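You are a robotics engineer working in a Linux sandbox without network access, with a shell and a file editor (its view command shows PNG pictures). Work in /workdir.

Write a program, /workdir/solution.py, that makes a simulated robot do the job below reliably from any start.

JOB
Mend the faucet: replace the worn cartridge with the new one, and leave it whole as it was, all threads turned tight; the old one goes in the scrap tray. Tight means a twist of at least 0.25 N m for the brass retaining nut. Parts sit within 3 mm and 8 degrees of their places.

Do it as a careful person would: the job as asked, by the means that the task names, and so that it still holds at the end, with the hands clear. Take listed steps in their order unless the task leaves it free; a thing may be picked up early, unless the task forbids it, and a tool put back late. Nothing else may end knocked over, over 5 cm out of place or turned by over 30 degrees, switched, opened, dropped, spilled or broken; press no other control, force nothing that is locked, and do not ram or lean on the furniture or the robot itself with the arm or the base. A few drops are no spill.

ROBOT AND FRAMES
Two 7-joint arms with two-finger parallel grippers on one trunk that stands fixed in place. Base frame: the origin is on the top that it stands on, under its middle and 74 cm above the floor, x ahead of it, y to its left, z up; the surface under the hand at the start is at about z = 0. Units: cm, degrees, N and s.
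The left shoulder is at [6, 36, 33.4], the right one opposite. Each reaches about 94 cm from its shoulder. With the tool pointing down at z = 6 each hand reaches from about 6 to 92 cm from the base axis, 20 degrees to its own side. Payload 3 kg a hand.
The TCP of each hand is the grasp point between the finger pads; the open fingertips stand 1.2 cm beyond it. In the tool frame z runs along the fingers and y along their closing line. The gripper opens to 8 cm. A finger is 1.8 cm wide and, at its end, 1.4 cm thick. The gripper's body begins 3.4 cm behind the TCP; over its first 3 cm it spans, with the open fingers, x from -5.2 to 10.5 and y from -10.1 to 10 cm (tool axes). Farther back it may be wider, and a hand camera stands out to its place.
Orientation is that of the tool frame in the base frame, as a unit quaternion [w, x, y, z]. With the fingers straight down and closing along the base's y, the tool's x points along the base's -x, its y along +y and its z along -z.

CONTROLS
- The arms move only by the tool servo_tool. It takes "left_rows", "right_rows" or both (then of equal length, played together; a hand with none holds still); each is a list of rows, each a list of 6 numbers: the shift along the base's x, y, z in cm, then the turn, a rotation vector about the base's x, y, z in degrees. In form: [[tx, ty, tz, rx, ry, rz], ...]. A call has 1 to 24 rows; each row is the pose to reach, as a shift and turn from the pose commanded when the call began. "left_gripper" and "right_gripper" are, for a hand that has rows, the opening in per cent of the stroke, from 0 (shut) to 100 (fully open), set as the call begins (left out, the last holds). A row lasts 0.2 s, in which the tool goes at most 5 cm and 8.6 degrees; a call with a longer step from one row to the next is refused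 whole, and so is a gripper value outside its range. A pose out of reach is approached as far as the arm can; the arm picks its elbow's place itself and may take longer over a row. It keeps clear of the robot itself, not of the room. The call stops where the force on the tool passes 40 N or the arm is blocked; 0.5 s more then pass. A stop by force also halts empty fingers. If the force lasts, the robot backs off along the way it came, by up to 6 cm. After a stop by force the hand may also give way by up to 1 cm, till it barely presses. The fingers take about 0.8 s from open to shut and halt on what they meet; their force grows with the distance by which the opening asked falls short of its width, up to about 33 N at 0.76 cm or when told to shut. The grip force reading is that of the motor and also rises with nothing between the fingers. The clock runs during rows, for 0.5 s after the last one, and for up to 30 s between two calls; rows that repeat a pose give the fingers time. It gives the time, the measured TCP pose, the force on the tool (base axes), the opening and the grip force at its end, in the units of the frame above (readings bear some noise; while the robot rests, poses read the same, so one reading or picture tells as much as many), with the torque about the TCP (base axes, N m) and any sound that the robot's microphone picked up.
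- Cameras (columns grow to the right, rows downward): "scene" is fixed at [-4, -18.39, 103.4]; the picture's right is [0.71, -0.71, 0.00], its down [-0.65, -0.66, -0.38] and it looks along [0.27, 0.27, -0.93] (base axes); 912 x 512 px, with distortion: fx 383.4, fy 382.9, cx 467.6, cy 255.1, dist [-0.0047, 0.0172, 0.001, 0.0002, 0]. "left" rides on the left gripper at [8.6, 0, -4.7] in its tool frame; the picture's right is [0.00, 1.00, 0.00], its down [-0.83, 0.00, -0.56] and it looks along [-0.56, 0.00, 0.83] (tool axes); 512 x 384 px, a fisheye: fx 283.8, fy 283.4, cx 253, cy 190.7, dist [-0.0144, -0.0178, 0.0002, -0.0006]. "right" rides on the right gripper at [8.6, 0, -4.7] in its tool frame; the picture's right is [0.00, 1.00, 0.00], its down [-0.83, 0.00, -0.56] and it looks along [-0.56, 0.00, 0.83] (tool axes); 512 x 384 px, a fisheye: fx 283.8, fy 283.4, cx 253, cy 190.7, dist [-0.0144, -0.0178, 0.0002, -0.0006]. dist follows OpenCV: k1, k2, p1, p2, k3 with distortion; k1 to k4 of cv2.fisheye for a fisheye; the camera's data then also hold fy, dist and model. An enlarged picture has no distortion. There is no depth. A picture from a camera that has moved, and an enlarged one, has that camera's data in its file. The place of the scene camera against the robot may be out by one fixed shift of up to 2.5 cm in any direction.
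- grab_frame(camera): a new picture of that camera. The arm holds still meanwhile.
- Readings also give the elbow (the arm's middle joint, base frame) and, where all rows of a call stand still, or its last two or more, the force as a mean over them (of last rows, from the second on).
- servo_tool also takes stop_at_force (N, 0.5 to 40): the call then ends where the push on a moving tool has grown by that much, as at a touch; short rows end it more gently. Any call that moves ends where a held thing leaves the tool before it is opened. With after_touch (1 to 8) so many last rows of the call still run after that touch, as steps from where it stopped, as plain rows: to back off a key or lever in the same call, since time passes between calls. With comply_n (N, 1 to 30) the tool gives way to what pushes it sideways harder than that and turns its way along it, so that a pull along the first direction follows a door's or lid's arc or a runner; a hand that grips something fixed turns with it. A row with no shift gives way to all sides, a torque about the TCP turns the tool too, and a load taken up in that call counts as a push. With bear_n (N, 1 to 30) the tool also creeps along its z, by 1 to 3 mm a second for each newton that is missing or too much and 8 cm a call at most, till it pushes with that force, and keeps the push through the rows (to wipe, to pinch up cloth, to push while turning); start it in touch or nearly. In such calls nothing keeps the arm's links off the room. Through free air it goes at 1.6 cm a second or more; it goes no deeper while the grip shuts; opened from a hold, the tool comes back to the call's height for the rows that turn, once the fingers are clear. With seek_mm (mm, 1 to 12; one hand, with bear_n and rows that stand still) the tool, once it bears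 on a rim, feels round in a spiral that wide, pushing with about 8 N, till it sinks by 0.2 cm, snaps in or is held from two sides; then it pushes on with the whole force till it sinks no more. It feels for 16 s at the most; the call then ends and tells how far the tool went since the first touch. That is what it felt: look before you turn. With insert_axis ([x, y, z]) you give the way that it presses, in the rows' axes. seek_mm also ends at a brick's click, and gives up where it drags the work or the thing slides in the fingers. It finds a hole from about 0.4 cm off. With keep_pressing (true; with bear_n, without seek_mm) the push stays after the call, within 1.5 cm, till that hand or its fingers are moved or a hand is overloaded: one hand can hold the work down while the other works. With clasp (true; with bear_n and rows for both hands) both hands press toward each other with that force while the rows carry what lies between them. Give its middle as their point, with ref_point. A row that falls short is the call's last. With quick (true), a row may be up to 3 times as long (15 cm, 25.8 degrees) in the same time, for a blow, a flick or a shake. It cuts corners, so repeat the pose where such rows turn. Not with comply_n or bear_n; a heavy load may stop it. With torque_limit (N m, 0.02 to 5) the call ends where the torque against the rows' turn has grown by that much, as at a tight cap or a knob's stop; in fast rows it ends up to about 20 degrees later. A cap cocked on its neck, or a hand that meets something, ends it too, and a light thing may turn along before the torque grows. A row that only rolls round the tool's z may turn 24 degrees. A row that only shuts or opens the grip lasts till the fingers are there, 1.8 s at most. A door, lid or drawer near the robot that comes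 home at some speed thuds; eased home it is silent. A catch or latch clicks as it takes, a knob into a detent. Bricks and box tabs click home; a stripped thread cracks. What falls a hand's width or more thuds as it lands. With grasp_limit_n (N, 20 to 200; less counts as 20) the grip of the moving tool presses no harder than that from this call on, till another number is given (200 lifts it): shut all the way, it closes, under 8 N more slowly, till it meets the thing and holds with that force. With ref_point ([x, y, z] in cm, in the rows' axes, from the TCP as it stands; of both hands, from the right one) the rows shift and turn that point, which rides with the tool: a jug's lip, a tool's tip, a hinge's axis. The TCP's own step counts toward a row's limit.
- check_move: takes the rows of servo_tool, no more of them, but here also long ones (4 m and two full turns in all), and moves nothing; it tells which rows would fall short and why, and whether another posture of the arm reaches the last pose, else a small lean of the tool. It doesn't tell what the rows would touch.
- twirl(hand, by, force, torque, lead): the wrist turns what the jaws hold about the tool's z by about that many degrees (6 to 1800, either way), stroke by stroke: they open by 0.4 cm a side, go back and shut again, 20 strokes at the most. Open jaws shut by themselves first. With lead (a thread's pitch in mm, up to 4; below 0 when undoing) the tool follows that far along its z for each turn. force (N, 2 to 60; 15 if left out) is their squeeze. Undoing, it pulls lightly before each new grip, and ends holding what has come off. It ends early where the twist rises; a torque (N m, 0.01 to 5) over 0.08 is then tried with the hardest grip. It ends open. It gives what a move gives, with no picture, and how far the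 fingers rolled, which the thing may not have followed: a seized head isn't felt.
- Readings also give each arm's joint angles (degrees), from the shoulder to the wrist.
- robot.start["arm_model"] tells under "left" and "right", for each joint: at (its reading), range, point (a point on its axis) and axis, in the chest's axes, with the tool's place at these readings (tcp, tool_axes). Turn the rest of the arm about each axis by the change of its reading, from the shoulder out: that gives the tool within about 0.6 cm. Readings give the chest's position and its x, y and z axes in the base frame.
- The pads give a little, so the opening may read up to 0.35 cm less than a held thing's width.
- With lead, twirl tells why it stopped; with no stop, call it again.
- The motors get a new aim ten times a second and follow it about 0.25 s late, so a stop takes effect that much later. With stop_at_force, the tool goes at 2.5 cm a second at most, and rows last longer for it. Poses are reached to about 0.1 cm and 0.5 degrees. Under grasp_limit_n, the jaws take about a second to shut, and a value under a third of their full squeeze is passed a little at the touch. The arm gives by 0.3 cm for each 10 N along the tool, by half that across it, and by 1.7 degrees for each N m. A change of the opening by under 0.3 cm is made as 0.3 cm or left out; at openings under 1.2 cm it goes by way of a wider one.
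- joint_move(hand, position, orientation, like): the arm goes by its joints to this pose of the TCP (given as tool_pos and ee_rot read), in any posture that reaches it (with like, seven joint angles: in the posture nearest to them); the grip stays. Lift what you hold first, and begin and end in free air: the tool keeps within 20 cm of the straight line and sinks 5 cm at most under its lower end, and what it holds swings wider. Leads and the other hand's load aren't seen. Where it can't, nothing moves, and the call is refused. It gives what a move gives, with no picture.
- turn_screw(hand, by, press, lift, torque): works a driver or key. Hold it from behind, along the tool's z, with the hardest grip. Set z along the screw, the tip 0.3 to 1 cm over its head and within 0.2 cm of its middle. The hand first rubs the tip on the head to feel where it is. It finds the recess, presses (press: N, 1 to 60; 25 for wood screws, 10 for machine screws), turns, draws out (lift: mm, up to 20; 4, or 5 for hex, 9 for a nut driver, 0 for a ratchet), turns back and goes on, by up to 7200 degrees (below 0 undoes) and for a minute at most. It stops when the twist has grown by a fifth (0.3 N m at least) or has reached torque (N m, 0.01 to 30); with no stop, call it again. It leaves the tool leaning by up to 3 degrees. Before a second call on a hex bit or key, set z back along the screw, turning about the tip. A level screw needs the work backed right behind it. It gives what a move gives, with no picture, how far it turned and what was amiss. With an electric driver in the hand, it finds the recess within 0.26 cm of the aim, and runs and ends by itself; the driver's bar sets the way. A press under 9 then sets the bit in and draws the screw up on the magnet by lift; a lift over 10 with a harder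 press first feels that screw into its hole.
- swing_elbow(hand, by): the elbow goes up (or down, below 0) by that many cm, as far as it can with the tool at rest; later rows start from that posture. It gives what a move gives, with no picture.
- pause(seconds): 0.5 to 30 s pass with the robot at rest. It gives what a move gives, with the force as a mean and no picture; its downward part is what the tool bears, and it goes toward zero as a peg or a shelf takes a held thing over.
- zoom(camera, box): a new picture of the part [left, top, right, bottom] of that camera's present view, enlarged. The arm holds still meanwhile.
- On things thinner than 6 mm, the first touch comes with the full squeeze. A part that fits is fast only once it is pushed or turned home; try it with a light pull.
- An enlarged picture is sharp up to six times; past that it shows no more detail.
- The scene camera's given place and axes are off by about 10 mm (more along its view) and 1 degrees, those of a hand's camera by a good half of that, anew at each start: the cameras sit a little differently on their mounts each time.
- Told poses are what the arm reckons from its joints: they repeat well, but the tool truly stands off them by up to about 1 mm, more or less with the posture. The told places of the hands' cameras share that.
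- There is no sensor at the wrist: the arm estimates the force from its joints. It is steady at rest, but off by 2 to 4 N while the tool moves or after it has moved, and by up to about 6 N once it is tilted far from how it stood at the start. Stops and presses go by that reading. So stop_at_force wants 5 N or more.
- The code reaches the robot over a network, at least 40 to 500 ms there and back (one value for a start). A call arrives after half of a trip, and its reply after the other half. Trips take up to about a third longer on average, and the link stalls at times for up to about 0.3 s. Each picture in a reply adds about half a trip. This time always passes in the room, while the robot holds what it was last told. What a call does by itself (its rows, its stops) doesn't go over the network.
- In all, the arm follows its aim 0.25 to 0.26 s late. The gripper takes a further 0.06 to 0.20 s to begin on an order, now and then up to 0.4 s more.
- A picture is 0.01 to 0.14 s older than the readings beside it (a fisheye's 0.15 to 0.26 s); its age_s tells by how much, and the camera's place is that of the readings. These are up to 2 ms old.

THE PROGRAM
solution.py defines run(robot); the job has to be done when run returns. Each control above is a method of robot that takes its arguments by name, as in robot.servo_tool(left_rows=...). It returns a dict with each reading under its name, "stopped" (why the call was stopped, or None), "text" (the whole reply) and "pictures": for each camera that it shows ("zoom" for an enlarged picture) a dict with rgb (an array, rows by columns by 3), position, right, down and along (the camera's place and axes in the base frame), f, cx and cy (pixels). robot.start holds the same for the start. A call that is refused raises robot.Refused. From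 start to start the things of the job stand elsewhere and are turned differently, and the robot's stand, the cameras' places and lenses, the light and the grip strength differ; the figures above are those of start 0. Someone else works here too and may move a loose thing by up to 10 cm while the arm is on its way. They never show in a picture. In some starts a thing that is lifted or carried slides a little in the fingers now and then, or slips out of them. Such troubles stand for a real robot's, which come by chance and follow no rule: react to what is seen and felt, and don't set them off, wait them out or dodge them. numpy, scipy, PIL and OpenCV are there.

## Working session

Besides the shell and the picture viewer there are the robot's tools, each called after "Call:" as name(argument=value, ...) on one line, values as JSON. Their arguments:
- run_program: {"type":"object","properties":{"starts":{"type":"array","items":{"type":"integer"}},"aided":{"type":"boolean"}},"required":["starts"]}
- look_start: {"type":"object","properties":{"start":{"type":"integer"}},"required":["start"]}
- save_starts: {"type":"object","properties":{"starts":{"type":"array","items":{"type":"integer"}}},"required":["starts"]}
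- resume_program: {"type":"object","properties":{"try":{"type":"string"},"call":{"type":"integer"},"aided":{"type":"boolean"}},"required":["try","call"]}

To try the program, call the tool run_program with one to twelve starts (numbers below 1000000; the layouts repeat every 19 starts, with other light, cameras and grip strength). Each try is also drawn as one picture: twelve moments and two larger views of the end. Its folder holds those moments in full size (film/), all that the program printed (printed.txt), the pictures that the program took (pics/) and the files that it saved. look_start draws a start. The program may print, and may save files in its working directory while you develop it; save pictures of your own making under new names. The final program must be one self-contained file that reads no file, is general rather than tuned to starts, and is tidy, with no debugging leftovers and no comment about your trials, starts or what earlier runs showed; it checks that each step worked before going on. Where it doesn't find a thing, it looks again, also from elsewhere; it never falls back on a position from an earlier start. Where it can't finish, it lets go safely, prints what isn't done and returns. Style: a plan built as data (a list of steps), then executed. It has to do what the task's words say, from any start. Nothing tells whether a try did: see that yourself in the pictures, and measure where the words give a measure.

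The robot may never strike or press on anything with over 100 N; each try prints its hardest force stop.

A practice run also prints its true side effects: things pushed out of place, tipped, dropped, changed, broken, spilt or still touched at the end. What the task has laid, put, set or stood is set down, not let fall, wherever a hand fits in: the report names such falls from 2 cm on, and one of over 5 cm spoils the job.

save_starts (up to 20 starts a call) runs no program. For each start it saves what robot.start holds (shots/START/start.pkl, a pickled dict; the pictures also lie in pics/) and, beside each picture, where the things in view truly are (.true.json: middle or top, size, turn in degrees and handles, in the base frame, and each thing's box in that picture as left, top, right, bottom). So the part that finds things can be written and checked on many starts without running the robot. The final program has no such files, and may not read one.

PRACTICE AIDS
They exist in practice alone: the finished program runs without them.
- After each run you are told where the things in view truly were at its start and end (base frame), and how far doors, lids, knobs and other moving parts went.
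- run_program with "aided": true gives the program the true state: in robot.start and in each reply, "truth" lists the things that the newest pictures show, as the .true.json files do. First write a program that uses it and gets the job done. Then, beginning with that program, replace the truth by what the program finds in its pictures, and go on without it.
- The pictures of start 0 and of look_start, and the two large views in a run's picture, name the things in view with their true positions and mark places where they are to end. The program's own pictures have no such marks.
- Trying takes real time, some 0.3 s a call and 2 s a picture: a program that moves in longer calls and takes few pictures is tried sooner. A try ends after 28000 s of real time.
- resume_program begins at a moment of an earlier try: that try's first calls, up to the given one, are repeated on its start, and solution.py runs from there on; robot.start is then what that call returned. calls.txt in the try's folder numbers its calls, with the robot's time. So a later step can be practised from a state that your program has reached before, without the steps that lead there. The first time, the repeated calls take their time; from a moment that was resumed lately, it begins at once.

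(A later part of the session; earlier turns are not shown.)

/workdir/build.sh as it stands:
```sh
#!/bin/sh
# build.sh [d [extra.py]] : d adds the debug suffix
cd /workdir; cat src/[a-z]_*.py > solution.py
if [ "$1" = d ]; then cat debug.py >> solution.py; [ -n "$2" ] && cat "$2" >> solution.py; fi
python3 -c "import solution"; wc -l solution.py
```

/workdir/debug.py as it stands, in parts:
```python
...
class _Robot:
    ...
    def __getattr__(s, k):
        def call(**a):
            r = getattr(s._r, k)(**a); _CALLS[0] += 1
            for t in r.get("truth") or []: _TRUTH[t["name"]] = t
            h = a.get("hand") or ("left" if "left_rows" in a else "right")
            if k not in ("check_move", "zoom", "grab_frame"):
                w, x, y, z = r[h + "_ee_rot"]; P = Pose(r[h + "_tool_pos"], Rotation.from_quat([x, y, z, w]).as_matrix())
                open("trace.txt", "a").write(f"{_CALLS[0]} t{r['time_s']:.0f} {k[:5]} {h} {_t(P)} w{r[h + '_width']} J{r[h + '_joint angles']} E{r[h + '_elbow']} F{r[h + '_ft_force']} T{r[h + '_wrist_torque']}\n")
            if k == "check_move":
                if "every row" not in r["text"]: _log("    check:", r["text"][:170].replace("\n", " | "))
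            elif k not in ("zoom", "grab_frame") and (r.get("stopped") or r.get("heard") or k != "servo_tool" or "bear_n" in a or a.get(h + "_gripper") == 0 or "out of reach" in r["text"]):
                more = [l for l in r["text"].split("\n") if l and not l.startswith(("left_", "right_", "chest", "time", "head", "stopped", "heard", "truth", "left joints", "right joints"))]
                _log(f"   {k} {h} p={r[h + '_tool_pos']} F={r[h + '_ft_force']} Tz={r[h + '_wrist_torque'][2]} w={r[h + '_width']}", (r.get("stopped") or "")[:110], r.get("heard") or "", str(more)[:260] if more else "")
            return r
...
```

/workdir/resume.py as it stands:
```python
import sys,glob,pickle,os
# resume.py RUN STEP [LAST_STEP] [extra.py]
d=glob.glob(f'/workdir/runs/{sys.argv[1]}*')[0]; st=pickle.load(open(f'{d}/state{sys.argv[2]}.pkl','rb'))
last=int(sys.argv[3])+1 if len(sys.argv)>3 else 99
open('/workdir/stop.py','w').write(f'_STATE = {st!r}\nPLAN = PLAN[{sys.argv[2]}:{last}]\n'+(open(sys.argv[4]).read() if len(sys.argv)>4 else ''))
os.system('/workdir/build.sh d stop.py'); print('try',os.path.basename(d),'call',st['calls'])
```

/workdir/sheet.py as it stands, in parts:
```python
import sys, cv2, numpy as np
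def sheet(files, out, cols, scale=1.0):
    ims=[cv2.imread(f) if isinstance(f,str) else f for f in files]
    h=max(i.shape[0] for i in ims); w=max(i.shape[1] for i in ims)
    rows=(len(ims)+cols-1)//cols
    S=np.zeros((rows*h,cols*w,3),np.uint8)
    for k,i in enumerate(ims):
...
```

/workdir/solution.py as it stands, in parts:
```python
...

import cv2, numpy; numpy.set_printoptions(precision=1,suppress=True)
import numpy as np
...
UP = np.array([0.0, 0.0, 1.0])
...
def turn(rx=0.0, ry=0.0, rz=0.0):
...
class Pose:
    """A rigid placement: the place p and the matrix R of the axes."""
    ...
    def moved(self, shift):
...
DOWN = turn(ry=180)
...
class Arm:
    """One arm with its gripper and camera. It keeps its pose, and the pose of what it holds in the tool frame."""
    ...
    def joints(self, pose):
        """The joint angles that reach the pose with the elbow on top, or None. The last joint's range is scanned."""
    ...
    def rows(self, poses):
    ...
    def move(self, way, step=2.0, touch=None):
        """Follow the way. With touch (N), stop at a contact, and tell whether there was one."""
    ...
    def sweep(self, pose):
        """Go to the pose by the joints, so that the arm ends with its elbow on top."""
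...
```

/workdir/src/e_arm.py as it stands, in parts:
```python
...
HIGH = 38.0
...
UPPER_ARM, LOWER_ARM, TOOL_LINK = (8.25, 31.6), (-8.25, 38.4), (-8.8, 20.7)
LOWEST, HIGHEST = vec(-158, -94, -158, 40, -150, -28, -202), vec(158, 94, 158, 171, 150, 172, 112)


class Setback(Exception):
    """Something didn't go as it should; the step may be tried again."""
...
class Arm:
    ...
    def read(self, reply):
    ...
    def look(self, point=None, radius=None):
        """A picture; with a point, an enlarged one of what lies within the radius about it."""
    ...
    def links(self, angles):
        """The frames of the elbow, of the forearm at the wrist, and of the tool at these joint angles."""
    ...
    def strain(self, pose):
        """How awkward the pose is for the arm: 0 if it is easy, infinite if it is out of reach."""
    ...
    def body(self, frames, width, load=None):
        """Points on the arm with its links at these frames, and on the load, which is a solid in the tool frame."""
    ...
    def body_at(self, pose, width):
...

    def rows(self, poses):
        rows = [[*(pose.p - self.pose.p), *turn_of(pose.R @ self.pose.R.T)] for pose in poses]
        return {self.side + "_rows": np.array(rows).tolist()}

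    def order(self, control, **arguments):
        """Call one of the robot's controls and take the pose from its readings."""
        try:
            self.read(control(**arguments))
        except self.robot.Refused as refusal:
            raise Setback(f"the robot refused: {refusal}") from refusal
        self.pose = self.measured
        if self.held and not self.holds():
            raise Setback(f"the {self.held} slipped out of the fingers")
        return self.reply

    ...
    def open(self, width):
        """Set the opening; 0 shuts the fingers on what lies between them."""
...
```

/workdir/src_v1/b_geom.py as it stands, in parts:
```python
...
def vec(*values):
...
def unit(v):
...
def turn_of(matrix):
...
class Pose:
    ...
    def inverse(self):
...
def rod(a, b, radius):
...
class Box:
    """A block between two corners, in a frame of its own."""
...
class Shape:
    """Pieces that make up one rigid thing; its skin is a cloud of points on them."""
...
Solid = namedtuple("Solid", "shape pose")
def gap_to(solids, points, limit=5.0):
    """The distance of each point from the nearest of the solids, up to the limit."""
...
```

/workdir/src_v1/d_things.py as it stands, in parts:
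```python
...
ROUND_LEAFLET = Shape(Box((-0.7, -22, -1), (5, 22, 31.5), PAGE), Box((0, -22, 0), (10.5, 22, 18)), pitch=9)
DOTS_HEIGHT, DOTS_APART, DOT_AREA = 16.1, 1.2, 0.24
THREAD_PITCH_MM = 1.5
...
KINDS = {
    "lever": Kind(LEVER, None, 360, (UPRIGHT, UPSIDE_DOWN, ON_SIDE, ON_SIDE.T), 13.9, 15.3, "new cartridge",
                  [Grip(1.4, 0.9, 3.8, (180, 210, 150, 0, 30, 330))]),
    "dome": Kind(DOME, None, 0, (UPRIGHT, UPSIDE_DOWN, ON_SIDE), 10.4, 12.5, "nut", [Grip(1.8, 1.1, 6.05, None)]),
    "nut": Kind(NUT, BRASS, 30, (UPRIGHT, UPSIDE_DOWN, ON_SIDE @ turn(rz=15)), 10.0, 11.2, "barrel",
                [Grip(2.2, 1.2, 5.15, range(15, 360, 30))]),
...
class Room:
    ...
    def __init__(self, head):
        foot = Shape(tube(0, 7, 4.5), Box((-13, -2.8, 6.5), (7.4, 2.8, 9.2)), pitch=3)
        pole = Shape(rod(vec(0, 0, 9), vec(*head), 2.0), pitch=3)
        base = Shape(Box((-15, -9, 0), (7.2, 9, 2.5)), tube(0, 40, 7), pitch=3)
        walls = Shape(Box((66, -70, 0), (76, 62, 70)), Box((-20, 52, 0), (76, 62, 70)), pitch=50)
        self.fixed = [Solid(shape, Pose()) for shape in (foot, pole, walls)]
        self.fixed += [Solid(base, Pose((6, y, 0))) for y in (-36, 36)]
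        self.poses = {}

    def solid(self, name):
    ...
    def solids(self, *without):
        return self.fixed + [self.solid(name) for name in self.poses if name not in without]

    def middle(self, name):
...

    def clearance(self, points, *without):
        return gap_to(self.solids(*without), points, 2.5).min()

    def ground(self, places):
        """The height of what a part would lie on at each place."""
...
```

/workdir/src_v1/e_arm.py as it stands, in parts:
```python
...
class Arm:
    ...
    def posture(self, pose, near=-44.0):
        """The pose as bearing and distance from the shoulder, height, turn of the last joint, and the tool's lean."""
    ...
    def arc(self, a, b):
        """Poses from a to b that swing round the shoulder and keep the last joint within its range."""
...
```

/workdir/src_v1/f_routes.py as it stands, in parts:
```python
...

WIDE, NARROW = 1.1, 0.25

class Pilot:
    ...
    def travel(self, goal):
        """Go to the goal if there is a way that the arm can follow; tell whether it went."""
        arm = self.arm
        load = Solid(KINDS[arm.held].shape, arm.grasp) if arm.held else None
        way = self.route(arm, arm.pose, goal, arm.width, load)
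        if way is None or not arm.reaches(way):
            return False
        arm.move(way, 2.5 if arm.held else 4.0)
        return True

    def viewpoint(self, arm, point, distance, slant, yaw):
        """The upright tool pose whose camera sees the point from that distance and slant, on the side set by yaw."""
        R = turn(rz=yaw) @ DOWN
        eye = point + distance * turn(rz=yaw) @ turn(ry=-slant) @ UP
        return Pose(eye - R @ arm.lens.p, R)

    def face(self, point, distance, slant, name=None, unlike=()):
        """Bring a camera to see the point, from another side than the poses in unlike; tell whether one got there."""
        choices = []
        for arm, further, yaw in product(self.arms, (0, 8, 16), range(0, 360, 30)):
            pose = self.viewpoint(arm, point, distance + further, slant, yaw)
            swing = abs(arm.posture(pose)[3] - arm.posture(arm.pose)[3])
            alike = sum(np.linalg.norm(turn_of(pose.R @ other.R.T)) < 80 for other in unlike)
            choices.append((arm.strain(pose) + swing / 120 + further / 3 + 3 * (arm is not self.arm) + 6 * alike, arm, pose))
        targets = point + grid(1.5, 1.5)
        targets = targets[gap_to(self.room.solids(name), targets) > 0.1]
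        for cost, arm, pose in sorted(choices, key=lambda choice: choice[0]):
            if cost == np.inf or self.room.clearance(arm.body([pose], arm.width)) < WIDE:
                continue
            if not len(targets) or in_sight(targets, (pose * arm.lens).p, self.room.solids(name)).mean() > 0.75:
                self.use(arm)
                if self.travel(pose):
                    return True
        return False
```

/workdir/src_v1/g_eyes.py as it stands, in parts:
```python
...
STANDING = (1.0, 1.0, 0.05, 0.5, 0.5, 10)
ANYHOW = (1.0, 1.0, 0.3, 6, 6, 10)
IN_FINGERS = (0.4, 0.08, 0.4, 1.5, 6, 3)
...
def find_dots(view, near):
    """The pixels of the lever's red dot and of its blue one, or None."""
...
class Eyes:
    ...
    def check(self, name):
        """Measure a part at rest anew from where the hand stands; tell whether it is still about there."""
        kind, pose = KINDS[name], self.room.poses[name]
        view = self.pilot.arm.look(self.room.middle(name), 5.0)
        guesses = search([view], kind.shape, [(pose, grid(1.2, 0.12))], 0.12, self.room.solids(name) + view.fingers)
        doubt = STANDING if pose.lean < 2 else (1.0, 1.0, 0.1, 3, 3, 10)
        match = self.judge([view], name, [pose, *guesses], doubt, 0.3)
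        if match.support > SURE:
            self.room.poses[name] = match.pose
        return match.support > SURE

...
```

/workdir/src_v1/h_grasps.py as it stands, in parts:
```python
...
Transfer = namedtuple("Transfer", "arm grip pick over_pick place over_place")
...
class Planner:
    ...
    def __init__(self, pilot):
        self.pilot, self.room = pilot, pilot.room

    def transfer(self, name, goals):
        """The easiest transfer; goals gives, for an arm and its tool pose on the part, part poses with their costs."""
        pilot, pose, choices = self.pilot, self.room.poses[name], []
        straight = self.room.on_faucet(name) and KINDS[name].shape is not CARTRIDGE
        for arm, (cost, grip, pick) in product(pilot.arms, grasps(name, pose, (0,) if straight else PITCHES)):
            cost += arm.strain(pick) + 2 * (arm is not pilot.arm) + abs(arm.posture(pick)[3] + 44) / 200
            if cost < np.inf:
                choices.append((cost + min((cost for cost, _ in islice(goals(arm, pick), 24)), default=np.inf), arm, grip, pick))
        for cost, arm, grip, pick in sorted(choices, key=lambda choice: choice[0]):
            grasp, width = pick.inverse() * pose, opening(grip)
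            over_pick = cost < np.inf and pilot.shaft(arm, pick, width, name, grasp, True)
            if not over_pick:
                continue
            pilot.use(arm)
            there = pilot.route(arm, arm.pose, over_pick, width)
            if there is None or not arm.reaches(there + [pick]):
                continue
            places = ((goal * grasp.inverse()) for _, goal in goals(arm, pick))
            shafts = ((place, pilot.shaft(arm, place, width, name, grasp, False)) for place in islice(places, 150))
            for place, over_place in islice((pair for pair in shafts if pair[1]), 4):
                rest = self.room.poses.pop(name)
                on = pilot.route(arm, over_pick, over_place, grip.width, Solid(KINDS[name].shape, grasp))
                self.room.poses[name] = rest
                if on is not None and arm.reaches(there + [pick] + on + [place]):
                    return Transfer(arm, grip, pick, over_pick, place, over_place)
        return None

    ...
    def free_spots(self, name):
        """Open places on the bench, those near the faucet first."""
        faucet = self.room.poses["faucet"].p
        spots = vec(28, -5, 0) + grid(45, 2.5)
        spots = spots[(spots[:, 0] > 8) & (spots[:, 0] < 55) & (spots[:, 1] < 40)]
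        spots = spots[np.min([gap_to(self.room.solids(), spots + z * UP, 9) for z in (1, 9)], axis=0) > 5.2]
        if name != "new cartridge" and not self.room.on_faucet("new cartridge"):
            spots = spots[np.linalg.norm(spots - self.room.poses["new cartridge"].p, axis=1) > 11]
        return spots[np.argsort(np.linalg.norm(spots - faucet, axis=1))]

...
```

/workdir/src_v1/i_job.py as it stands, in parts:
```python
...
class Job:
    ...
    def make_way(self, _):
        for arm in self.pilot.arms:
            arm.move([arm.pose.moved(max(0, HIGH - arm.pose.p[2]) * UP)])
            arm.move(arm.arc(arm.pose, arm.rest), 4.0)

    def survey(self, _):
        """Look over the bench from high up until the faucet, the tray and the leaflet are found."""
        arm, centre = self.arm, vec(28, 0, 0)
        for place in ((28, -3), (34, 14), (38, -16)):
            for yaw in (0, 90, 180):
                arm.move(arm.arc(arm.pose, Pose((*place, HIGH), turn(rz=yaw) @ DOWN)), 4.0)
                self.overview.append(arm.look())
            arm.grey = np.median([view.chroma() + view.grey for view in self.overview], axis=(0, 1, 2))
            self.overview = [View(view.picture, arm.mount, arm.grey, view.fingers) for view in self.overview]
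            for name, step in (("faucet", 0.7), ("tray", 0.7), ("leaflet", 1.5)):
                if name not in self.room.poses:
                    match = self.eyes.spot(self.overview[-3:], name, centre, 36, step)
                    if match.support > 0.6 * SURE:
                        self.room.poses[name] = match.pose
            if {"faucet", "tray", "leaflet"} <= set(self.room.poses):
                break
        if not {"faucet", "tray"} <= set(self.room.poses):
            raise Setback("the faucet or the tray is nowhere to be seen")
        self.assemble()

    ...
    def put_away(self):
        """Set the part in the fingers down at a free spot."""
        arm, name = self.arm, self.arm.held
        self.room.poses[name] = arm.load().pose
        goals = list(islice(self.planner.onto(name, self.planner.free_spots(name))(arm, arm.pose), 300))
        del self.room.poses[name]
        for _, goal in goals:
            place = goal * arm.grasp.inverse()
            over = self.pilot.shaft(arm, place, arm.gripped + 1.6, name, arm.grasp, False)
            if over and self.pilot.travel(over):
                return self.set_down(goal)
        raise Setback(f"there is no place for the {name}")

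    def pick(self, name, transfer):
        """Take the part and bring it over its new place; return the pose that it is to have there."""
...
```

Call:
resume_program(try="017_start3", call=86)

```text
start 3: the program ran to its end; ended at 150 s after 19 calls; force stops 0; side effects: none; picture: runs/022_start3/film.png
truly, at the start (base frame, cm): cartridge middle [18.7, -14.3, 3.4], turned -109.0 degrees; faucet lever middle [19.2, 0.0, 14.8], turned -90.0 degrees; trim dome middle [22.5, 0.0, 11.9], turned -90.0 degrees; scrap tray top [22.5, 20.0, 0.4], turned -90.0 degrees; leaflet middle [50.2, 6.5, 13.3], turned -102.0 degrees
truly, at the end (base frame, cm): cartridge middle [18.7, -14.3, 3.4], turned -109.0 degrees; faucet lever middle [19.2, 0.0, 14.8], turned -90.0 degrees; trim dome middle [22.5, 0.0, 11.9], turned -90.0 degrees; scrap tray top [22.5, 20.0, 0.4], turned -90.0 degrees; scrap tray middle [22.5, 20.0, 1.5], turned -90.0 degrees
reset dt 3.9 dq 96.0 [ 20.  -12.3  26. ] [ 74.8  -2.4  -1.1 132.9   0.1  49.6 -46.2] [ 0.8  0.  -1.1  0.1 -0.6  0.   0.8]
over dt 2.5 dq 69.0 [22.5  0.  19.3] [  67.6  -12.1   -2.3  155.7   -0.8   36.6 -114.3] [ 2.1  0.1 -2.3 -0.1 -1.2  0.2  0.7]
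over dt 1.0 dq 3.0 [22.5 -0.  17.7] [  67.5   -9.6   -2.2  156.1   -0.7   33.7 -114.3] [ 2.   0.1 -2.2 -0.3 -1.1  0.3  0.7]
around lever dt 1.0 dq 5.0 [22.5 -0.  15.4] [  67.4   -5.7   -2.1  156.6   -0.5   29.3 -114.4] [ 1.9  0.2 -2.1 -0.3 -0.9  0.3  0.6]
up dt 1.2 dq 12.0 [22.4  0.  22. ] [  66.9  -16.    -1.6  154.5   -0.7   41.6 -114.2] [ 1.4  0.  -1.6 -0.1 -1.1  0.2  0.8]
side dt 2.8 dq 75.0 [25. 12. 22.] [ 50.8 -34.8   1.  169.8   0.8  44.8 -38.8] [-1.1 -0.3  1.   0.1  0.2 -0.   0.2]
side low dt 1.6 dq 25.0 [28. 12. 12.] [ 48.3  -9.7  -1.  169.7  -0.5  20.  -42.2] [ 0.6 -0.  -1.   0.1 -1.1 -0.1  0.8]
side low dt 1.6 dq 26.0 [28. 12.  2.] [ 47.6  16.6   0.  165.6   0.4  -2.2 -42.7] [-0.1  0.1  0.   0.  -0.3 -0.2  0.3]
side low dt 1.6 dq 26.0 [28. 12. 12.] [ 47.3  -9.7   0.2 169.7   0.1  19.8 -42.5] [-0.4 -0.   0.2  0.1 -0.5 -0.3  0.5]
up dt 1.6 dq 28.0 [27.9 12.  24. ] [ 47.1 -33.1   0.5 165.3   0.4  47.6 -42.7] [-0.6 -0.3  0.5  0.2 -0.1 -0.1  0.3]
far the robot refused: it found no way there; nothing moved
far the robot refused: it found no way there; nothing moved
far the robot refused: it found no way there; nothing moved
far the robot refused: it found no way there; nothing moved
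far dt 2.6 dq 40.0 [  8.4 -16.1  24. ] [ 81.2   2.4   6.3 130.2  -0.6  47.5  -2.1] [-6.2  0.1  6.3 -0.1 -0.9  0.1  0.9]
far dt 1.4 dq 22.0 [  8.3 -16.1   8. ] [ 85.1  21.7   2.1 132.7  -2.   25.7  -1.1] [-2.3  0.1  2.1 -0.1 -2.4  0.1  1.9]
```

```bash
cd /workdir && cat > stop.py <<'E'
def run(robot):
    st={**robot.pause(seconds=.5),"pictures":{h:robot.grab_frame(camera=h)["pictures"][h] for h in('left','right')}}
    class R: start=st; Refused=robot.Refused; joint_move=robot.joint_move; servo_tool=robot.servo_tool
    a=Arm(R,'left'); b=Arm(R,'right')
    def go(tag,p,yaw,pitch=0,a=a):
        t=a.reply['time_s']; q0=a.angles; P=Pose(p,turn(rz=yaw)@DOWN@turn(ry=pitch)); q=a.joints(P)
        try: a.sweep(P); print(tag,p,'dt',round(a.reply['time_s']-t,1),'dq',abs(q-q0).max().round(),a.pose.p,a.angles,a.angles-q)
        except Setback as e: print(tag,p,e)
    def ask(p,yaw,pitch=0):
        P=Pose(p,turn(rz=yaw)@DOWN@turn(ry=pitch))
        print('ask',p,yaw,pitch,robot.check_move(**a.rows([P]))['text'].replace('\n',' | '))
    a.move([a.pose.moved(12*UP)])
    go('reset',(20,-12.3,26),-120)
    for k in range(2):
        for p in ((20,-25,24),(20,-25,8),(12.2,-23.4,14),(12.2,-23.4,6)):
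            ask(p,-90)
        ask((12.2,-23.4,6),-90,30); ask((12.2,-23.4,6),-90,-30); ask((12.2,-23.4,6),0); ask((12.2,-23.4,6),180)
        if k==0: go('right away',(30,-68,42),-10,a=b)
    go('far',(20,-25,24),-90)
    go('far',(12.2,-23.4,24),-90)
    go('back',(20,-12.3,26),-120)
    go('low',(14,-12,9),-90)
    go('past the faucet',(30,12,9),-90)
E
cat src/[a-e]_*.py stop.py > solution.py; sed -i 's/^import cv2/import cv2, numpy; numpy.set_printoptions(precision=1,suppress=True)/' solution.py; python3 sheet.py v/a.png 4 0.42 shots/{0,1,2,4,6,8,10,12,14,16,17,18}/pics/000_scene.png
```

```text
(no output)
```

View /workdir/v/a.png

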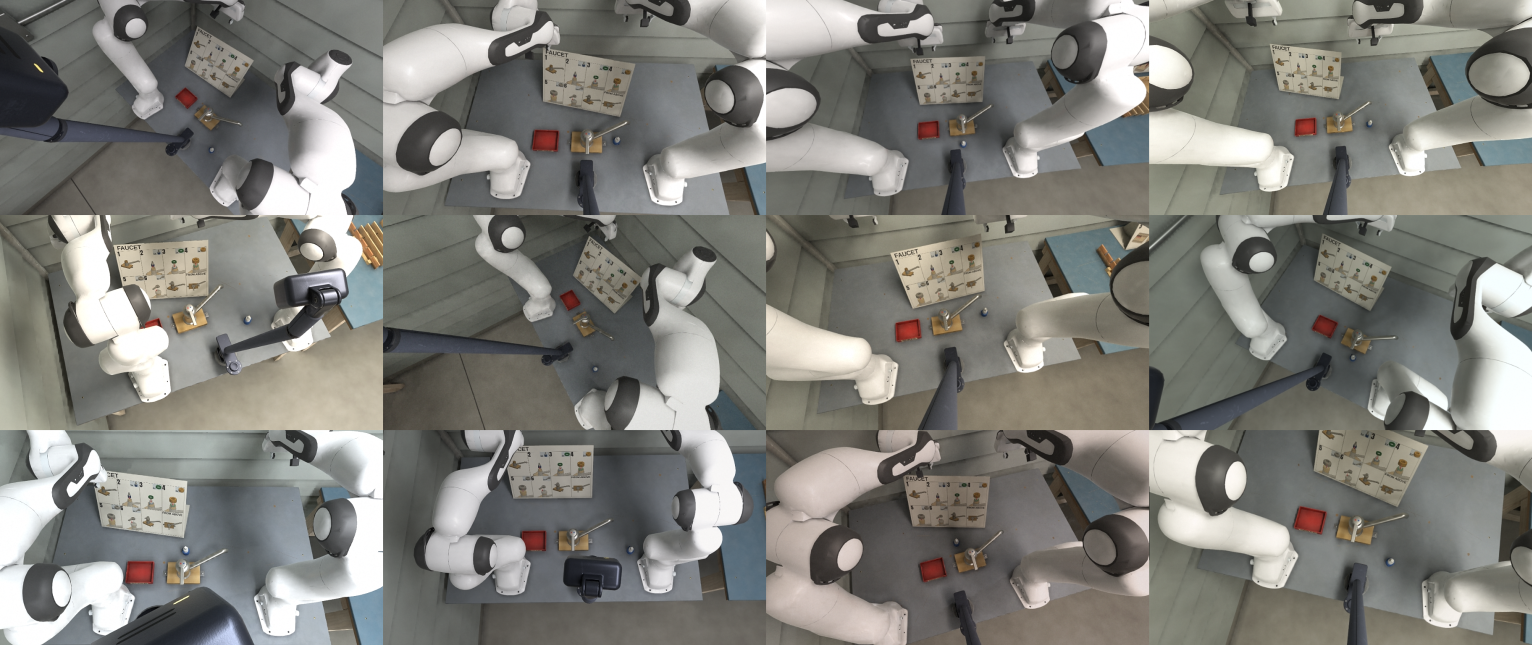

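Call:
resume_program(try="017_start3", call=86)

```text
start 3: the program ran to its end; ended at 141 s after 27 calls; force stops 1, the hardest at 40 N; side effects: faucet lever is still touched; picture: runs/023_start3/film.png
truly, at the start (base frame, cm): cartridge middle [18.7, -14.3, 3.4], turned -109.0 degrees; faucet lever middle [19.2, 0.0, 14.8], turned -90.0 degrees; trim dome middle [22.5, 0.0, 11.9], turned -90.0 degrees; scrap tray top [22.5, 20.0, 0.4], turned -90.0 degrees; leaflet middle [50.2, 6.5, 13.3], turned -102.0 degrees
truly, at the end (base frame, cm): cartridge middle [18.7, -14.3, 3.4], turned -109.0 degrees; faucet lever middle [19.2, 0.2, 14.8], turned -93.0 degrees; trim dome middle [22.5, 0.0, 11.9], turned -90.0 degrees; scrap tray middle [22.5, 20.0, 1.5], turned -90.0 degrees; leaflet middle [50.2, 6.5, 13.3], turned -102.0 degrees
o clear posture reaches the last pose from here)
right away (30, -68, 42) dt 10.3 dq 62.0 [ 30. -68.  42.] [-52.  -28.9  -1.  134.6  -0.4  74.2 -43.1] [ 0.9 -0.1 -1.   0.2 -0.7 -0.2  0.9]
ask (20, -25, 24) -90 0 left hand would fall short: row 1 (row 1: the arm would meet the other arm; short by 2.9 cm and 7.0 degrees; no clear posture reaches the last pose from here; it does with the tool turned by [-30.0, 0.0, 0.0] degrees about the base axes)
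ask (20, -25, 8) -90 0 left hand would fall short: row 1 (row 1: the arm would meet the other arm; short by 5.1 cm and 7.0 degrees; no clear posture reaches the last pose from here; it does with the tool turned by [0.0, 15.0, 0.0] degrees about the base axes)
ask (12.2, -23.4, 14) -90 0 left hand would fall short: row 1 (row 1: the arm would meet the other arm; short by 7.1 cm and 12.0 degrees; no clear posture reaches the last pose from here; it does with the tool turned by [-15.0, 0.0, 0.0] degrees about the base axes)
ask (12.2, -23.4, 6) -90 0 left hand would fall short: row 1 (row 1: the arm would meet the other arm; short by 9.2 cm and 11.0 degrees; no clear posture reaches the last pose from here; it does with the tool turned by [-30.0, 0.0, 0.0] degrees about the base axes)
ask (12.2, -23.4, 6) -90 30 left hand would fall short: row 1 (row 1: the arm would meet the other arm; short by 15.5 cm and 27.0 degrees; no clear posture reaches the last pose from here)
ask (12.2, -23.4, 6) -90 -30 every row is in reach
ask (12.2, -23.4, 6) 0 0 left hand would fall short: row 1 (row 1: the arm would meet the other arm; short by 9.2 cm and 46.0 degrees; no clear posture reaches the last pose from here)
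ask (12.2, -23.4, 6) 180 0 left hand would fall short: row 1 (row 1: the arm would meet the other arm; short by 9.2 cm and 23.0 degrees; no clear posture reaches the last pose from here)
far (20, -25, 24) the robot refused: it found no way there; nothing moved
far (12.2, -23.4, 24) the robot refused: it found no way there; nothing moved
back (20, -12.3, 26) dt 7.2 dq 17.0 [ 20.  -12.3  26. ] [ 57.4  -2.5  16.4 132.9   0.9  49.4 -46.9] [-16.6  -0.1  16.4   0.1   0.2  -0.2   0.1]
low (14, -12, 9) dt 1.8 dq 37.0 [ 14.  -11.9   8.9] [ 78.5  16.2   1.8 139.8  -0.8  24.   -9. ] [-2.2  0.   1.8 -0.1 -1.4  0.1  1. ]
past the faucet (30, 12, 9) the left arm was stopped on its way: stopped (left hand): the force on the tool passed its limit at 40 N (the readings are from after the stop); the commanded pose is now the measured one
```

```bash
cd /workdir && head -9 runs/023*/printed.txt | cut -c1-330
```

```text
reset (20, -12.3, 26) dt 3.7 dq 96.0 [ 20.  -12.3  26. ] [ 57.4  -2.6  16.4 133.    0.9  49.4 -46.9] [-16.6  -0.2  16.4   0.2   0.2  -0.2   0.1]
ask (20, -25, 24) -90 0 left hand would fall short: row 1 (row 1: the arm would meet the other arm; short by 1.2 cm and 3.0 degrees; no clear posture reaches the last pose from here; it does with the tool turned by [0.0, 15.0, 0.0] degrees about the base axes)
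ask (20, -25, 8) -90 0 left hand would fall short: row 1 (row 1: the arm would meet the robot's body; short by 0.4 cm and 1.0 degrees; no clear posture reaches the last pose from here; it does with the tool turned by [0.0, 15.0, 0.0] degrees about the base axes)
ask (12.2, -23.4, 14) -90 0 left hand would fall short: row 1 (row 1: the arm would meet the other arm; short by 3.1 cm and 5.0 degrees; no clear posture reaches the last pose from here; it does with the tool turned by [-15.0, 0.0, 0.0] degrees about the base axes)
ask (12.2, -23.4, 6) -90 0 left hand would fall short: row 1 (row 1: the arm would meet the other arm; short by 3.3 cm and 4.0 degrees; no clear posture reaches the last pose from here; it does with the tool turned by [-30.0, 0.0, 0.0] degrees about the base axes)
ask (12.2, -23.4, 6) -90 30 left hand would fall short: row 1 (row 1: the arm would meet the other arm; short by 11.0 cm and 19.0 degrees; no clear posture reaches the last pose from here)
ask (12.2, -23.4, 6) -90 -30 every row is in reach
ask (12.2, -23.4, 6) 0 0 left hand would fall short: row 1 (row 1: the arm would meet the robot's body; short by 7.0 cm and 35.0 degrees; no clear posture reaches the last pose from here)
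ask (12.2, -23.4, 6) 180 0 left hand would fall short: row 1 (row 1: the arm would meet the robot's body; short by 5.9 cm and 15.0 degrees; no clear posture reaches the last pose from here)
```

```bash
cd /workdir && python3 - <<'E'
s=open('src/e_arm.py').read()
a=s.index('    def rows(self, poses):'); b=s.index('    def order(self')
s=s[:a]+'''    def passage(self, stations, step):
        """The frames of the links as the joints go from station to station, about every step cm, or None."""
        ends = [self.angles if pose is self.pose else self.joints(pose) for pose in stations]
        if any(end is None for end in ends):
            return None
        return [self.links(angles) for a, b in zip(ends, ends[1:])
                for angles in np.linspace(a, b, 2 + int(np.max(abs(b - a) * CM_PER_DEGREE) / step))[1:]]

    def rows(self, poses):
        rows, swing = [], np.zeros(3)
        for pose in poses:
            short = turn_of(pose.R @ self.pose.R.T)
            long = short - 360 * unit(short)
            swing = short if np.linalg.norm(short - swing) <= np.linalg.norm(long - swing) else long
            rows.append(np.r_[pose.p - self.pose.p, swing].tolist())
        return {self.side + "_rows": rows}

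    def reaches(self, stations):
        """Whether the robot itself finds room for the arm all the way through the stations."""
        rows = self.rows([tool for _, _, tool in self.passage([self.pose, *stations], 20)])
        try:
            return "every row is in reach" in self.robot.check_move(**rows)["text"]
        except self.robot.Refused:
            return False

'''+s[b:]
s=s.replace('''HIGHEST = vec(-158, -94, -158, 40, -150, -28, -202), vec(158, 94, 158, 171, 150, 172, 112)
''','''HIGHEST = vec(-158, -94, -158, 40, -150, -28, -202), vec(158, 94, 158, 171, 150, 172, 112)
CM_PER_DEGREE = vec(1.0, 1.0, 1.0, 0.8, 0.4, 0.5, 0.25)
''')
s=s.replace('''    def rows(self, poses):''','''    def at_rest(self):
        """The resting arm as a solid."""
        points = [self.shoulder, *(frame.p for frame in self.links(self.joints(self.rest)))]
        return Solid(Shape(*(rod(a, b, 10) for a, b in zip(points, points[1:])), pitch=9), Pose())

    def rows(self, poses):''')
open('src/e_arm.py','w').write(s)

s=open('src/f_routes.py').read()
a=s.index('WIDE, NARROW'); b=s.index('    def viewpoint(')
s=s[:a]+'''ROOMY, WIDE, NARROW = 2.4, 1.1, 0.25


class Pilot:
    """Leads one arm at a time through the room, while the other one rests at its side."""

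    def __init__(self, robot, room):
        self.room = room
        self.arms = [Arm(robot, side) for side in ("right", "left")]
        self.arm = self.arms[0]
        self.neighbour = dict(zip(self.arms, (arm.at_rest() for arm in reversed(self.arms))))

    def clearance(self, arm, points, *without):
        """How near the points of an arm come to anything; none at all counts as touching."""
        if points is None:
            return 0.0
        return min(gap_to([self.neighbour[arm], *self.room.solids(*without)], points, 2.5).min(), points[:, 2].min() + 0.13)

    def route(self, arm, start, goal, width, load=None):
        """The stations of a low way up, across and down that keeps clear of everything, or None."""
        def gap(stations):
            frames = arm.passage(stations, 2.0)
            return self.clearance(arm, frames and np.concatenate([arm.body(links, width, load) for links in frames]))

        best, way = WIDE - 0.3, None
        for height in (0, *np.arange(max(start.p[2], goal.p[2]), HIGH, 4), HIGH):
            ends = [pose.moved((height - pose.p[2]) * UP) if height > pose.p[2] + 0.5 else pose for pose in (start, goal)]
            across = gap(ends)
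            if across > best + 0.1 and gap([ends[1], goal]) > WIDE - 0.3:
                best, way = across, [pose for pose in dict.fromkeys([*ends, goal]) if pose is not start]
            if best > ROOMY - 0.1:
                break
        return way

    def shaft(self, arm, pose, width, name, grasp):
        """The pose in free air from which the hand goes straight in to that one, or None if there is no room.

        On one of the two ways the fingers are open, and on the other they bring the part along.
        """
        shape = KINDS[name].shape
        around = [Solid(shape, pose * grasp)]
        threaded = np.linalg.norm((pose * grasp).p[:2] - self.room.poses["faucet"].p[:2]) < 2.5
        for out in [UP] + ([] if threaded or pose.R[2, 2] < -0.97 else [-pose.R[:, 2]]):
            for rise in np.arange(0, 24, 1.0):
                here = pose.moved(rise * out)
                hand = arm.body_at(here, width)
                gap = self.clearance(arm, hand, name)
                carried = gap_to(self.room.solids(name), (here * grasp)(shape.skin), 2.5).min()
                if gap < NARROW or gap_to(around, hand).min() < 0.15 or (carried < -0.4 and not threaded):
                    break
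                if rise >= 4 and min(gap, carried, gap_to(around, hand).min()) > WIDE:
                    return here
        return None

    def use(self, arm):
        if arm is not self.arm:
            self.withdraw()
            self.arm = arm

    def withdraw(self):
        if np.linalg.norm(self.arm.pose.p - self.arm.rest.p) > 1 and not self.travel(self.arm.rest):
            raise Setback(f"the {self.arm.side} arm finds no way back")

    def travel(self, goal):
        """Go to the goal if there is a way that the arm can follow; tell whether it went."""
        arm = self.arm
        load = Solid(KINDS[arm.held].shape, arm.grasp) if arm.held else None
        way = self.route(arm, arm.pose, goal, arm.width, load)
        if way is None or not arm.reaches(way):
            return False
        for station in way:
            arm.sweep(station)
        return True

'''+s[b:]
s=s.replace('''            swing = abs(arm.posture(pose)[3] - arm.posture(arm.pose)[3])
''','')
s=s.replace("arm.strain(pose) + swing / 120 +","arm.strain(pose) + arm.swing(pose) / 120 +")
s=s.replace("self.room.clearance(arm.body([pose], arm.width)) < WIDE","self.clearance(arm, arm.body_at(pose, arm.width)) < WIDE")
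open('src/f_routes.py','w').write(s)

s=open('src/d_things.py').read()
s=s.replace('''    def clearance(self, points, *without):
        return gap_to(self.solids(*without), points, 2.5).min()

''','')
s=s.replace('''        walls = Shape(Box((66, -70, 0), (76, 62, 70)), Box((-20, 52, 0), (76, 62, 70)), pitch=50)
        self.fixed = [Solid(shape, Pose()) for shape in (foot, pole, walls)]
''','''        self.fixed = [Solid(shape, Pose()) for shape in (foot, pole)]
''')
s=s.replace('''        return self.fixed + [self.solid(name) for name in self.poses if name not in without]
''','''        walls = [Solid(WALLS, Pose(self.poses["faucet"].p))] if "faucet" in self.poses else []
        return self.fixed + walls + [self.solid(name) for name in self.poses if name not in without]
''')
s=s.replace('''DOTS_HEIGHT, DOTS''','''WALLS = Shape(Box((48, -80, 0), (70, 80, 120)), Box((-50, 61, 0), (70, 80, 120)), pitch=99)
DOTS_HEIGHT, DOTS''')
open('src/d_things.py','w').write(s)

s=open('src/h_grasps.py').read()
s=s.replace('''        self.pilot, self.room = pilot, pilot.room
''','''        self.pilot, self.room = pilot, pilot.room
        self.tried = []

    def repeats(self, name, pick):
        """How often about that grasp has been chosen for the part before."""
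        offsets = (pick.inverse() * earlier for part, earlier in self.tried if part == name)
        return sum(np.linalg.norm(off.p) < 1 and np.linalg.norm(turn_of(off.R)) < 25 for off in offsets)
''')
s=s.replace("cost += arm.strain(pick) + 2 * (arm is not pilot.arm) + abs(arm.posture(pick)[3] + 44) / 200","cost += arm.strain(pick) + 2 * (arm is not pilot.arm) + arm.swing(pick) / 200 + 3 * self.repeats(name, pick)")
s=s.replace("name, grasp, True)","name, grasp)").replace("name, grasp, False)","name, grasp)")
s=s.replace('''                    return Transfer(''','''                    self.tried.append((name, pick))
                    return Transfer(''')
open('src/h_grasps.py','w').write(s)

s=open('src/i_job.py').read()
s=s.replace("arm.grasp, False)","arm.grasp)")
s=s.replace("arm.move(arm.arc(arm.pose, arm.rest), 4.0)","arm.sweep(arm.rest)")
s=s.replace("arm.move(arm.arc(arm.pose, Pose((*place, HIGH), turn(rz=yaw) @ DOWN)), 4.0)","arm.sweep(Pose((*place, HIGH), turn(rz=yaw) @ DOWN))")
open('src/i_job.py','w').write(s)
s=open('debug.py').read()
s=s.replace('k != "servo_tool" or','k not in ("servo_tool", "joint_move") or')
open('debug.py','w').write(s)
E
grep -n "posture\|\.arc(\|room.clearance\|\.body(" src/*.py
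```

```text
src/e_arm.py:147:        return None if angles is None else self.body((*self.links(angles)[:2], pose), width)
src/f_routes.py:27:            return self.clearance(arm, frames and np.concatenate([arm.body(links, width, load) for links in frames]))
```

```bash
cd /workdir && python3 - <<'E'
s=open('src/e_arm.py').read()
s=s.replace('''        rows = self.rows([tool for _, _, tool in self.passage([self.pose, *stations], 20)])
        try:
            return "every row is in reach" in self.robot.check_move(**rows)["text"]
''','''        poses = [tool for _, _, tool in self.passage([self.pose, *stations], 22)]
        poses = poses[::-1 - len(poses) // 25][::-1]
        try:
            return "every row is in reach" in self.robot.check_move(**self.rows(poses))["text"]
''')
open('src/e_arm.py','w').write(s)
s=open('src/g_eyes.py').read()
s=s.replace('''ANYHOW = (''','''LEVEL = (1.0, 1.0, 0.01, 0.03, 0.03, 10)
ANYHOW = (''')
s=s.replace("doubt = STANDING if pose.lean < 2 else","doubt = LEVEL if pose.lean < 2 else")
open('src/g_eyes.py','w').write(s)
E
./build.sh d
```

```text
1536 solution.py
```

Call:
run_program(starts=[3], aided=true)

```text
start 3: the program ran to its end; ended at 342 s after 175 calls; force stops 0; side effects: none; picture: runs/024_start3/film.png
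truly, at the start (base frame, cm): cartridge middle [18.7, -14.3, 3.4], turned -109.0 degrees; faucet lever middle [19.2, 0.0, 14.8], turned -90.0 degrees; trim dome middle [22.5, 0.0, 11.9], turned -90.0 degrees; scrap tray top [22.5, 20.0, 0.4], turned -90.0 degrees; leaflet middle [50.2, 6.5, 13.3], turned -102.0 degrees
truly, at the end (base frame, cm): cartridge middle [18.7, -14.3, 3.4], turned -109.0 degrees; pressure ring middle [33.0, -25.2, 0.5], turned 1.0 degrees; faucet lever middle [35.3, 7.5, 1.1], turned 44.0 degrees; brass retaining nut middle [22.9, -25.2, 1.3], turned 180.0 degrees; trim dome middle [33.1, 17.4, 1.6], turned -45.0 degrees; worn cartridge middle [22.3, 0.0, 11.9], turned -90.0 degrees; scrap tray top [22.5, 20.0, 0.4], turned -90.0 degrees; leaflet middle [50.2, 6.5, 13.3], turned -102.0 degrees
 -0.09] yaw -0
[126 368s]    servo_tool left p=[33.0, 17.49, 1.87] F=[0.3, -2.1, 2.8] Tz=0.02 w=5.82 stopped in row 9 (left hand): the force on the tool changed by as much as was asked; the commanded pose now li  
[129 376s]   j016 dome: [33.03 17.61 -0.  ] y44.6 l0.0 sup 0.84 err [-0.06  0.22 -0.05] yaw -0
[129 376s] STEP 7 unscrew the nut
[131 380s]  plan nut (2 calls): left w5.15 pick [22.52 -0.03 12.2 ] y-75 l0 -> [ 23.  -25.    2.2] y-165 l0
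[137 393s]   j017 nut: [22.5   0.21 10.  ] y-0.0 l0.0 sup 0.91 err [0.   0.21 0.05] yaw -0
[140 578s]    twirl left p=[22.49, 0.05, 12.5] F=[-0.7, -1.2, 0.9] Tz=0.02 w=6.86   ['fingers rolled: -720.0', 'strokes: 6']
[141 671s]    twirl left p=[22.47, 0.07, 13.13] F=[0.5, -1.8, -0.3] Tz=-0.03 w=5.35 it has come off its thread and is still held  ['fingers rolled: -470.0', 'strokes: 4']
[142 674s]    servo_tool left p=[22.47, 0.08, 13.12] F=[0.5, -1.9, -0.2] Tz=-0.03 w=5.35   
[149 724s]   j018 nut: [ 23.08 -24.86   4.  ] y-89.4 l0.5 sup 0.93 err [ 0.08  0.15 -0.05] yaw -0
[151 745s]    servo_tool left p=[22.97, -25.18, 2.19] F=[-1.5, -1.1, 1.7] Tz=0.14 w=5.35 stopped in row 10 (left hand): the force on the tool changed by as much as was asked; the commanded pose now l  
[154 753s]   j019 nut: [ 23.04 -25.06   0.01] y-90.4 l0.0 sup 0.91 err [ 0.14  0.14 -0.04] yaw -0
[154 753s] STEP 8 take off the ring
[156 762s]  plan ring (2 calls): left w3.6 pick [22.52 -0.03 12.52] y165 l0 -> [ 33.   -25.     1.42] y-105 l0
[161 776s]   j020 ring: [22.61  0.12 11.1 ] y-0.4 l0.0 sup 0.89 err [0.12 0.12 0.  ] yaw -0
[164 789s]    servo_tool left p=[22.64, -0.04, 12.51] F=[0.2, -2.5, 1.9] Tz=0.16 w=3.54   
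[170 821s]   j021 ring: [ 32.95 -25.06   6.01] y89.6 l0.7 sup 0.83 err [-0.05  0.16 -0.09] yaw -1
[172 842s]    servo_tool left p=[33.07, -24.99, 1.41] F=[-1.4, -3.6, 3.6] Tz=0.12 w=3.54 stopped in row 11 (left hand): the force on the tool changed by as much as was asked; the commanded pose now l  
[175 851s]   j022 ring: [ 33.09 -24.95   0.01] y89.6 l0.0 sup 0.89 err [0.09 0.26 0.01] yaw -1
[175 851s] STEP 9 put the worn cartridge in the tray
put the worn cartridge in the tray: the left arm finds no way back
put the worn cartridge in the tray: the left arm finds no way back
put the worn cartridge in the tray: the left arm finds no way back
Not done: put the worn cartridge in the tray; put in the new cartridge; put on the ring; put on the nut; tighten the nut; snap on the dome; put on the lever; take the hands away
[175 861s] end
```

```bash
cd /workdir && cut -c1-330 runs/024*/printed.txt
```

```text
[0 0s] STEP 0 make way
[4 10s] STEP 1 survey the bench
[10 48s]   j001 faucet: [22.52  0.08  0.03] y0.3 l0.5 sup 0.67 
[10 51s]   j002 tray: [22.59 20.13 -0.02] y0.1 l0.1 sup 0.83 err [ 0.09  0.13 -0.02] yaw 0
[10 58s]   j003 leaflet: [50.29  6.51  0.19] y-11.4 l0.5 sup 0.97 err [-1.93  0.31  0.13] yaw 1
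[10 58s] STEP 2 calibrate the right camera
[43 138s]  mount [-0.07 -0.34  0.21] [-0.15  0.15  0.02] views 10 lens [ 8.6  -0.   -4.75] grey [-0.02  0.02]
[43 139s]   j004 faucet: [22.6  -0.01  0.05] y-0.4 l1.0 sup 0.82 
[43 140s]   j005 leaflet: [50.24  6.49  0.12] y-11.7 l1.1 sup 0.95 err [-2.15  0.36  0.03] yaw 0
[43 140s]   j006 tray: [22.56 20.   -0.12] y0.1 l0.3 sup 0.79 err [ 0.06  0.01 -0.12] yaw 0
[43 141s]   j007 dome: [22.52 -0.03 10.39] y-2.5 l0.7 sup 0.91 err [ 0.03 -0.02  0.04] yaw -2
[43 141s] STEP 3 calibrate the left camera
[78 208s]  mount [-0.1   0.59  0.83] [ 1.08  0.34 -0.16] views 10 lens [ 8.62  0.03 -4.7 ] grey [-0.02  0.01]
[78 208s] STEP 4 find the new cartridge
[78 210s]   j008 new cartridge: [ 18.92 -14.48  -0.08] y-24.9 l1.3 sup 0.68 err [ 0.09 -0.04 -0.08] yaw -6
[84 224s]   j009 new cartridge: [ 19.   -14.25  -0.23] y-19.8 l0.3 sup 0.82 err [ 0.14  0.13 -0.23] yaw -1
[84 226s]   j010 new cartridge: [ 17.52 -13.9    1.87] y-150.5 l92.4 sup 0.26 err [ 2.16  1.04 -1.48] yaw -132
[84 226s] STEP 5 take off the lever
[86 231s]  plan lever (2 calls): left w3.8 pick [22.42 -0.03 15.3 ] y180 l4 -> [33.  10.   1.4] y-45 l0
[92 246s]   j011 lever: [22.57  0.16 13.75] y0.8 l4.8 sup 0.84 err [ 0.04  0.12 -0.22] yaw 1
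[95 255s]    servo_tool left p=[22.44, 0.07, 15.14] F=[0.7, -0.8, 2.0] Tz=0.07 w=3.77   
[101 280s]   j012 lever: [33.05 10.1   4.09] y134.7 l0.7 sup 0.71 err [ 0.03  0.17 -0.12] yaw 1
[103 291s]    servo_tool left p=[32.97, 9.89, 1.25] F=[0.6, -1.5, 0.2] Tz=0.05 w=3.77 stopped in row 10 (left hand): the force on the tool changed by as much as was asked; the commanded pose now l  
[106 299s]   j013 lever: [33.02 10.02 -0.  ] y133.2 l0.0 sup 0.77 err [-0.06  0.15  0.  ] yaw -1
[106 299s] STEP 6 take off the dome
[108 302s]  plan dome (2 calls): left w6.05 pick [22.52 -0.03 12.2 ] y-90 l0 -> [33.  17.5  1.8] y-45 l0
[114 314s]   j014 dome: [22.53  0.2  10.39] y-0.3 l0.0 sup 0.79 err [0.04 0.2  0.04] yaw -0
[117 323s]    servo_tool left p=[22.49, 0.09, 12.14] F=[-2.1, -3.1, 1.8] Tz=0.08 w=5.82   
[118 328s]    servo_tool left p=[22.47, 0.14, 13.0] F=[-0.2, -2.6, 0.3] Tz=0.04 w=5.82  pop 
[124 353s]   j015 dome: [33.01 17.55  3.96] y44.5 l1.8 sup 0.71 err [ 0.04  0.11 -0.09] yaw -0
[126 368s]    servo_tool left p=[33.0, 17.49, 1.87] F=[0.3, -2.1, 2.8] Tz=0.02 w=5.82 stopped in row 9 (left hand): the force on the tool changed by as much as was asked; the commanded pose now li  
[129 376s]   j016 dome: [33.03 17.61 -0.  ] y44.6 l0.0 sup 0.84 err [-0.06  0.22 -0.05] yaw -0
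[129 376s] STEP 7 unscrew the nut
[131 380s]  plan nut (2 calls): left w5.15 pick [22.52 -0.03 12.2 ] y-75 l0 -> [ 23.  -25.    2.2] y-165 l0
[137 393s]   j017 nut: [22.5   0.21 10.  ] y-0.0 l0.0 sup 0.91 err [0.   0.21 0.05] yaw -0
[140 578s]    twirl left p=[22.49, 0.05, 12.5] F=[-0.7, -1.2, 0.9] Tz=0.02 w=6.86   ['fingers rolled: -720.0', 'strokes: 6']
[141 671s]    twirl left p=[22.47, 0.07, 13.13] F=[0.5, -1.8, -0.3] Tz=-0.03 w=5.35 it has come off its thread and is still held  ['fingers rolled: -470.0', 'strokes: 4']
[142 674s]    servo_tool left p=[22.47, 0.08, 13.12] F=[0.5, -1.9, -0.2] Tz=-0.03 w=5.35   
[149 724s]   j018 nut: [ 23.08 -24.86   4.  ] y-89.4 l0.5 sup 0.93 err [ 0.08  0.15 -0.05] yaw -0
[151 745s]    servo_tool left p=[22.97, -25.18, 2.19] F=[-1.5, -1.1, 1.7] Tz=0.14 w=5.35 stopped in row 10 (left hand): the force on the tool changed by as much as was asked; the commanded pose now l  
[154 753s]   j019 nut: [ 23.04 -25.06   0.01] y-90.4 l0.0 sup 0.91 err [ 0.14  0.14 -0.04] yaw -0
[154 753s] STEP 8 take off the ring
[156 762s]  plan ring (2 calls): left w3.6 pick [22.52 -0.03 12.52] y165 l0 -> [ 33.   -25.     1.42] y-105 l0
[161 776s]   j020 ring: [22.61  0.12 11.1 ] y-0.4 l0.0 sup 0.89 err [0.12 0.12 0.  ] yaw -0
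[164 789s]    servo_tool left p=[22.64, -0.04, 12.51] F=[0.2, -2.5, 1.9] Tz=0.16 w=3.54   
[170 821s]   j021 ring: [ 32.95 -25.06   6.01] y89.6 l0.7 sup 0.83 err [-0.05  0.16 -0.09] yaw -1
[172 842s]    servo_tool left p=[33.07, -24.99, 1.41] F=[-1.4, -3.6, 3.6] Tz=0.12 w=3.54 stopped in row 11 (left hand): the force on the tool changed by as much as was asked; the commanded pose now l  
[175 851s]   j022 ring: [ 33.09 -24.95   0.01] y89.6 l0.0 sup 0.89 err [0.09 0.26 0.01] yaw -1
[175 851s] STEP 9 put the worn cartridge in the tray
put the worn cartridge in the tray: the left arm finds no way back
put the worn cartridge in the tray: the left arm finds no way back
put the worn cartridge in the tray: the left arm finds no way back
Not done: put the worn cartridge in the tray; put in the new cartridge; put on the ring; put on the nut; tighten the nut; snap on the dome; put on the lever; take the hands away
[175 861s] end
```

```bash
cd /workdir && python3 - <<'E'
s=open('src/f_routes.py').read()
s=s.replace('''    def route(self, arm, start, goal, width, load=None):
        """The stations of a low way up, across and down that keeps clear of everything, or None."""
''','''    def route(self, arm, start, goal, width, load=None):
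        """The stations of a way that keeps clear of everything, if need be by way of the middle; or None."""
        way = self.hop(arm, start, goal, width, load)
        if way is None:
            middle = Pose(self.room.poses["faucet"].p + vec(4, 0, 28), turn(rz=90 * arm.sign) @ DOWN)
            first = self.hop(arm, start, middle, width, load)
            second = first and self.hop(arm, middle, goal, width, load)
            way = second and first + second
        return way

    def hop(self, arm, start, goal, width, load):
        """The stations of a low way up, across and down, or None."""
''')
open('src/f_routes.py','w').write(s)
s=open('src/h_grasps.py').read()
s=s.replace("axis=1) > 11]","axis=1) > 8.5]")
open('src/h_grasps.py','w').write(s)
E
cat > x1.py <<'E'
def _collect(job,_):
    rng=np.random.default_rng(1); out=[]
    near=job.room.poses["faucet"].p+DOTS_HEIGHT*UP
    for arm in job.pilot.arms:
        job.pilot.use(arm); arm.mount=Pose()
        for yaw in np.linspace(-50,230,48):
            for _ in range(20):
                R=turn(rz=arm.sign*yaw)@DOWN
                if rng.random()<.35: R=R@turn(rng.uniform(-20,20),rng.uniform(-30,25),0)
                h=rng.choice([3.5,3.5,6,10,16,24]); pose=Pose(near+R@vec(rng.uniform(-.5,.15)*(h+3),rng.uniform(-.4,.4)*(h+1),-h),R)
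                if arm.strain(pose)<2 and job.pilot.travel(pose): break
            view=arm.look(near,2.5); dots=find_dots(view,near)
            if dots is None: print('no dots',pose.p); continue
            out.append(dict(side=arm.side,pic={**view.picture,'rgb':cv2.imencode('.jpg',view.rgb,[1,96])[1]},dots=dots,q=arm.angles,tool=(arm.pose.p,arm.pose.R)))
    _pickle.dump(out,open('calib.pkl','wb'))
PLAN=[Step('collect',_collect,None)]; PLAN_ALL+=PLAN
E
python3 resume.py 024 3 3 x1.py
```

```text
1564 solution.py
try 024_start3 call 43
```

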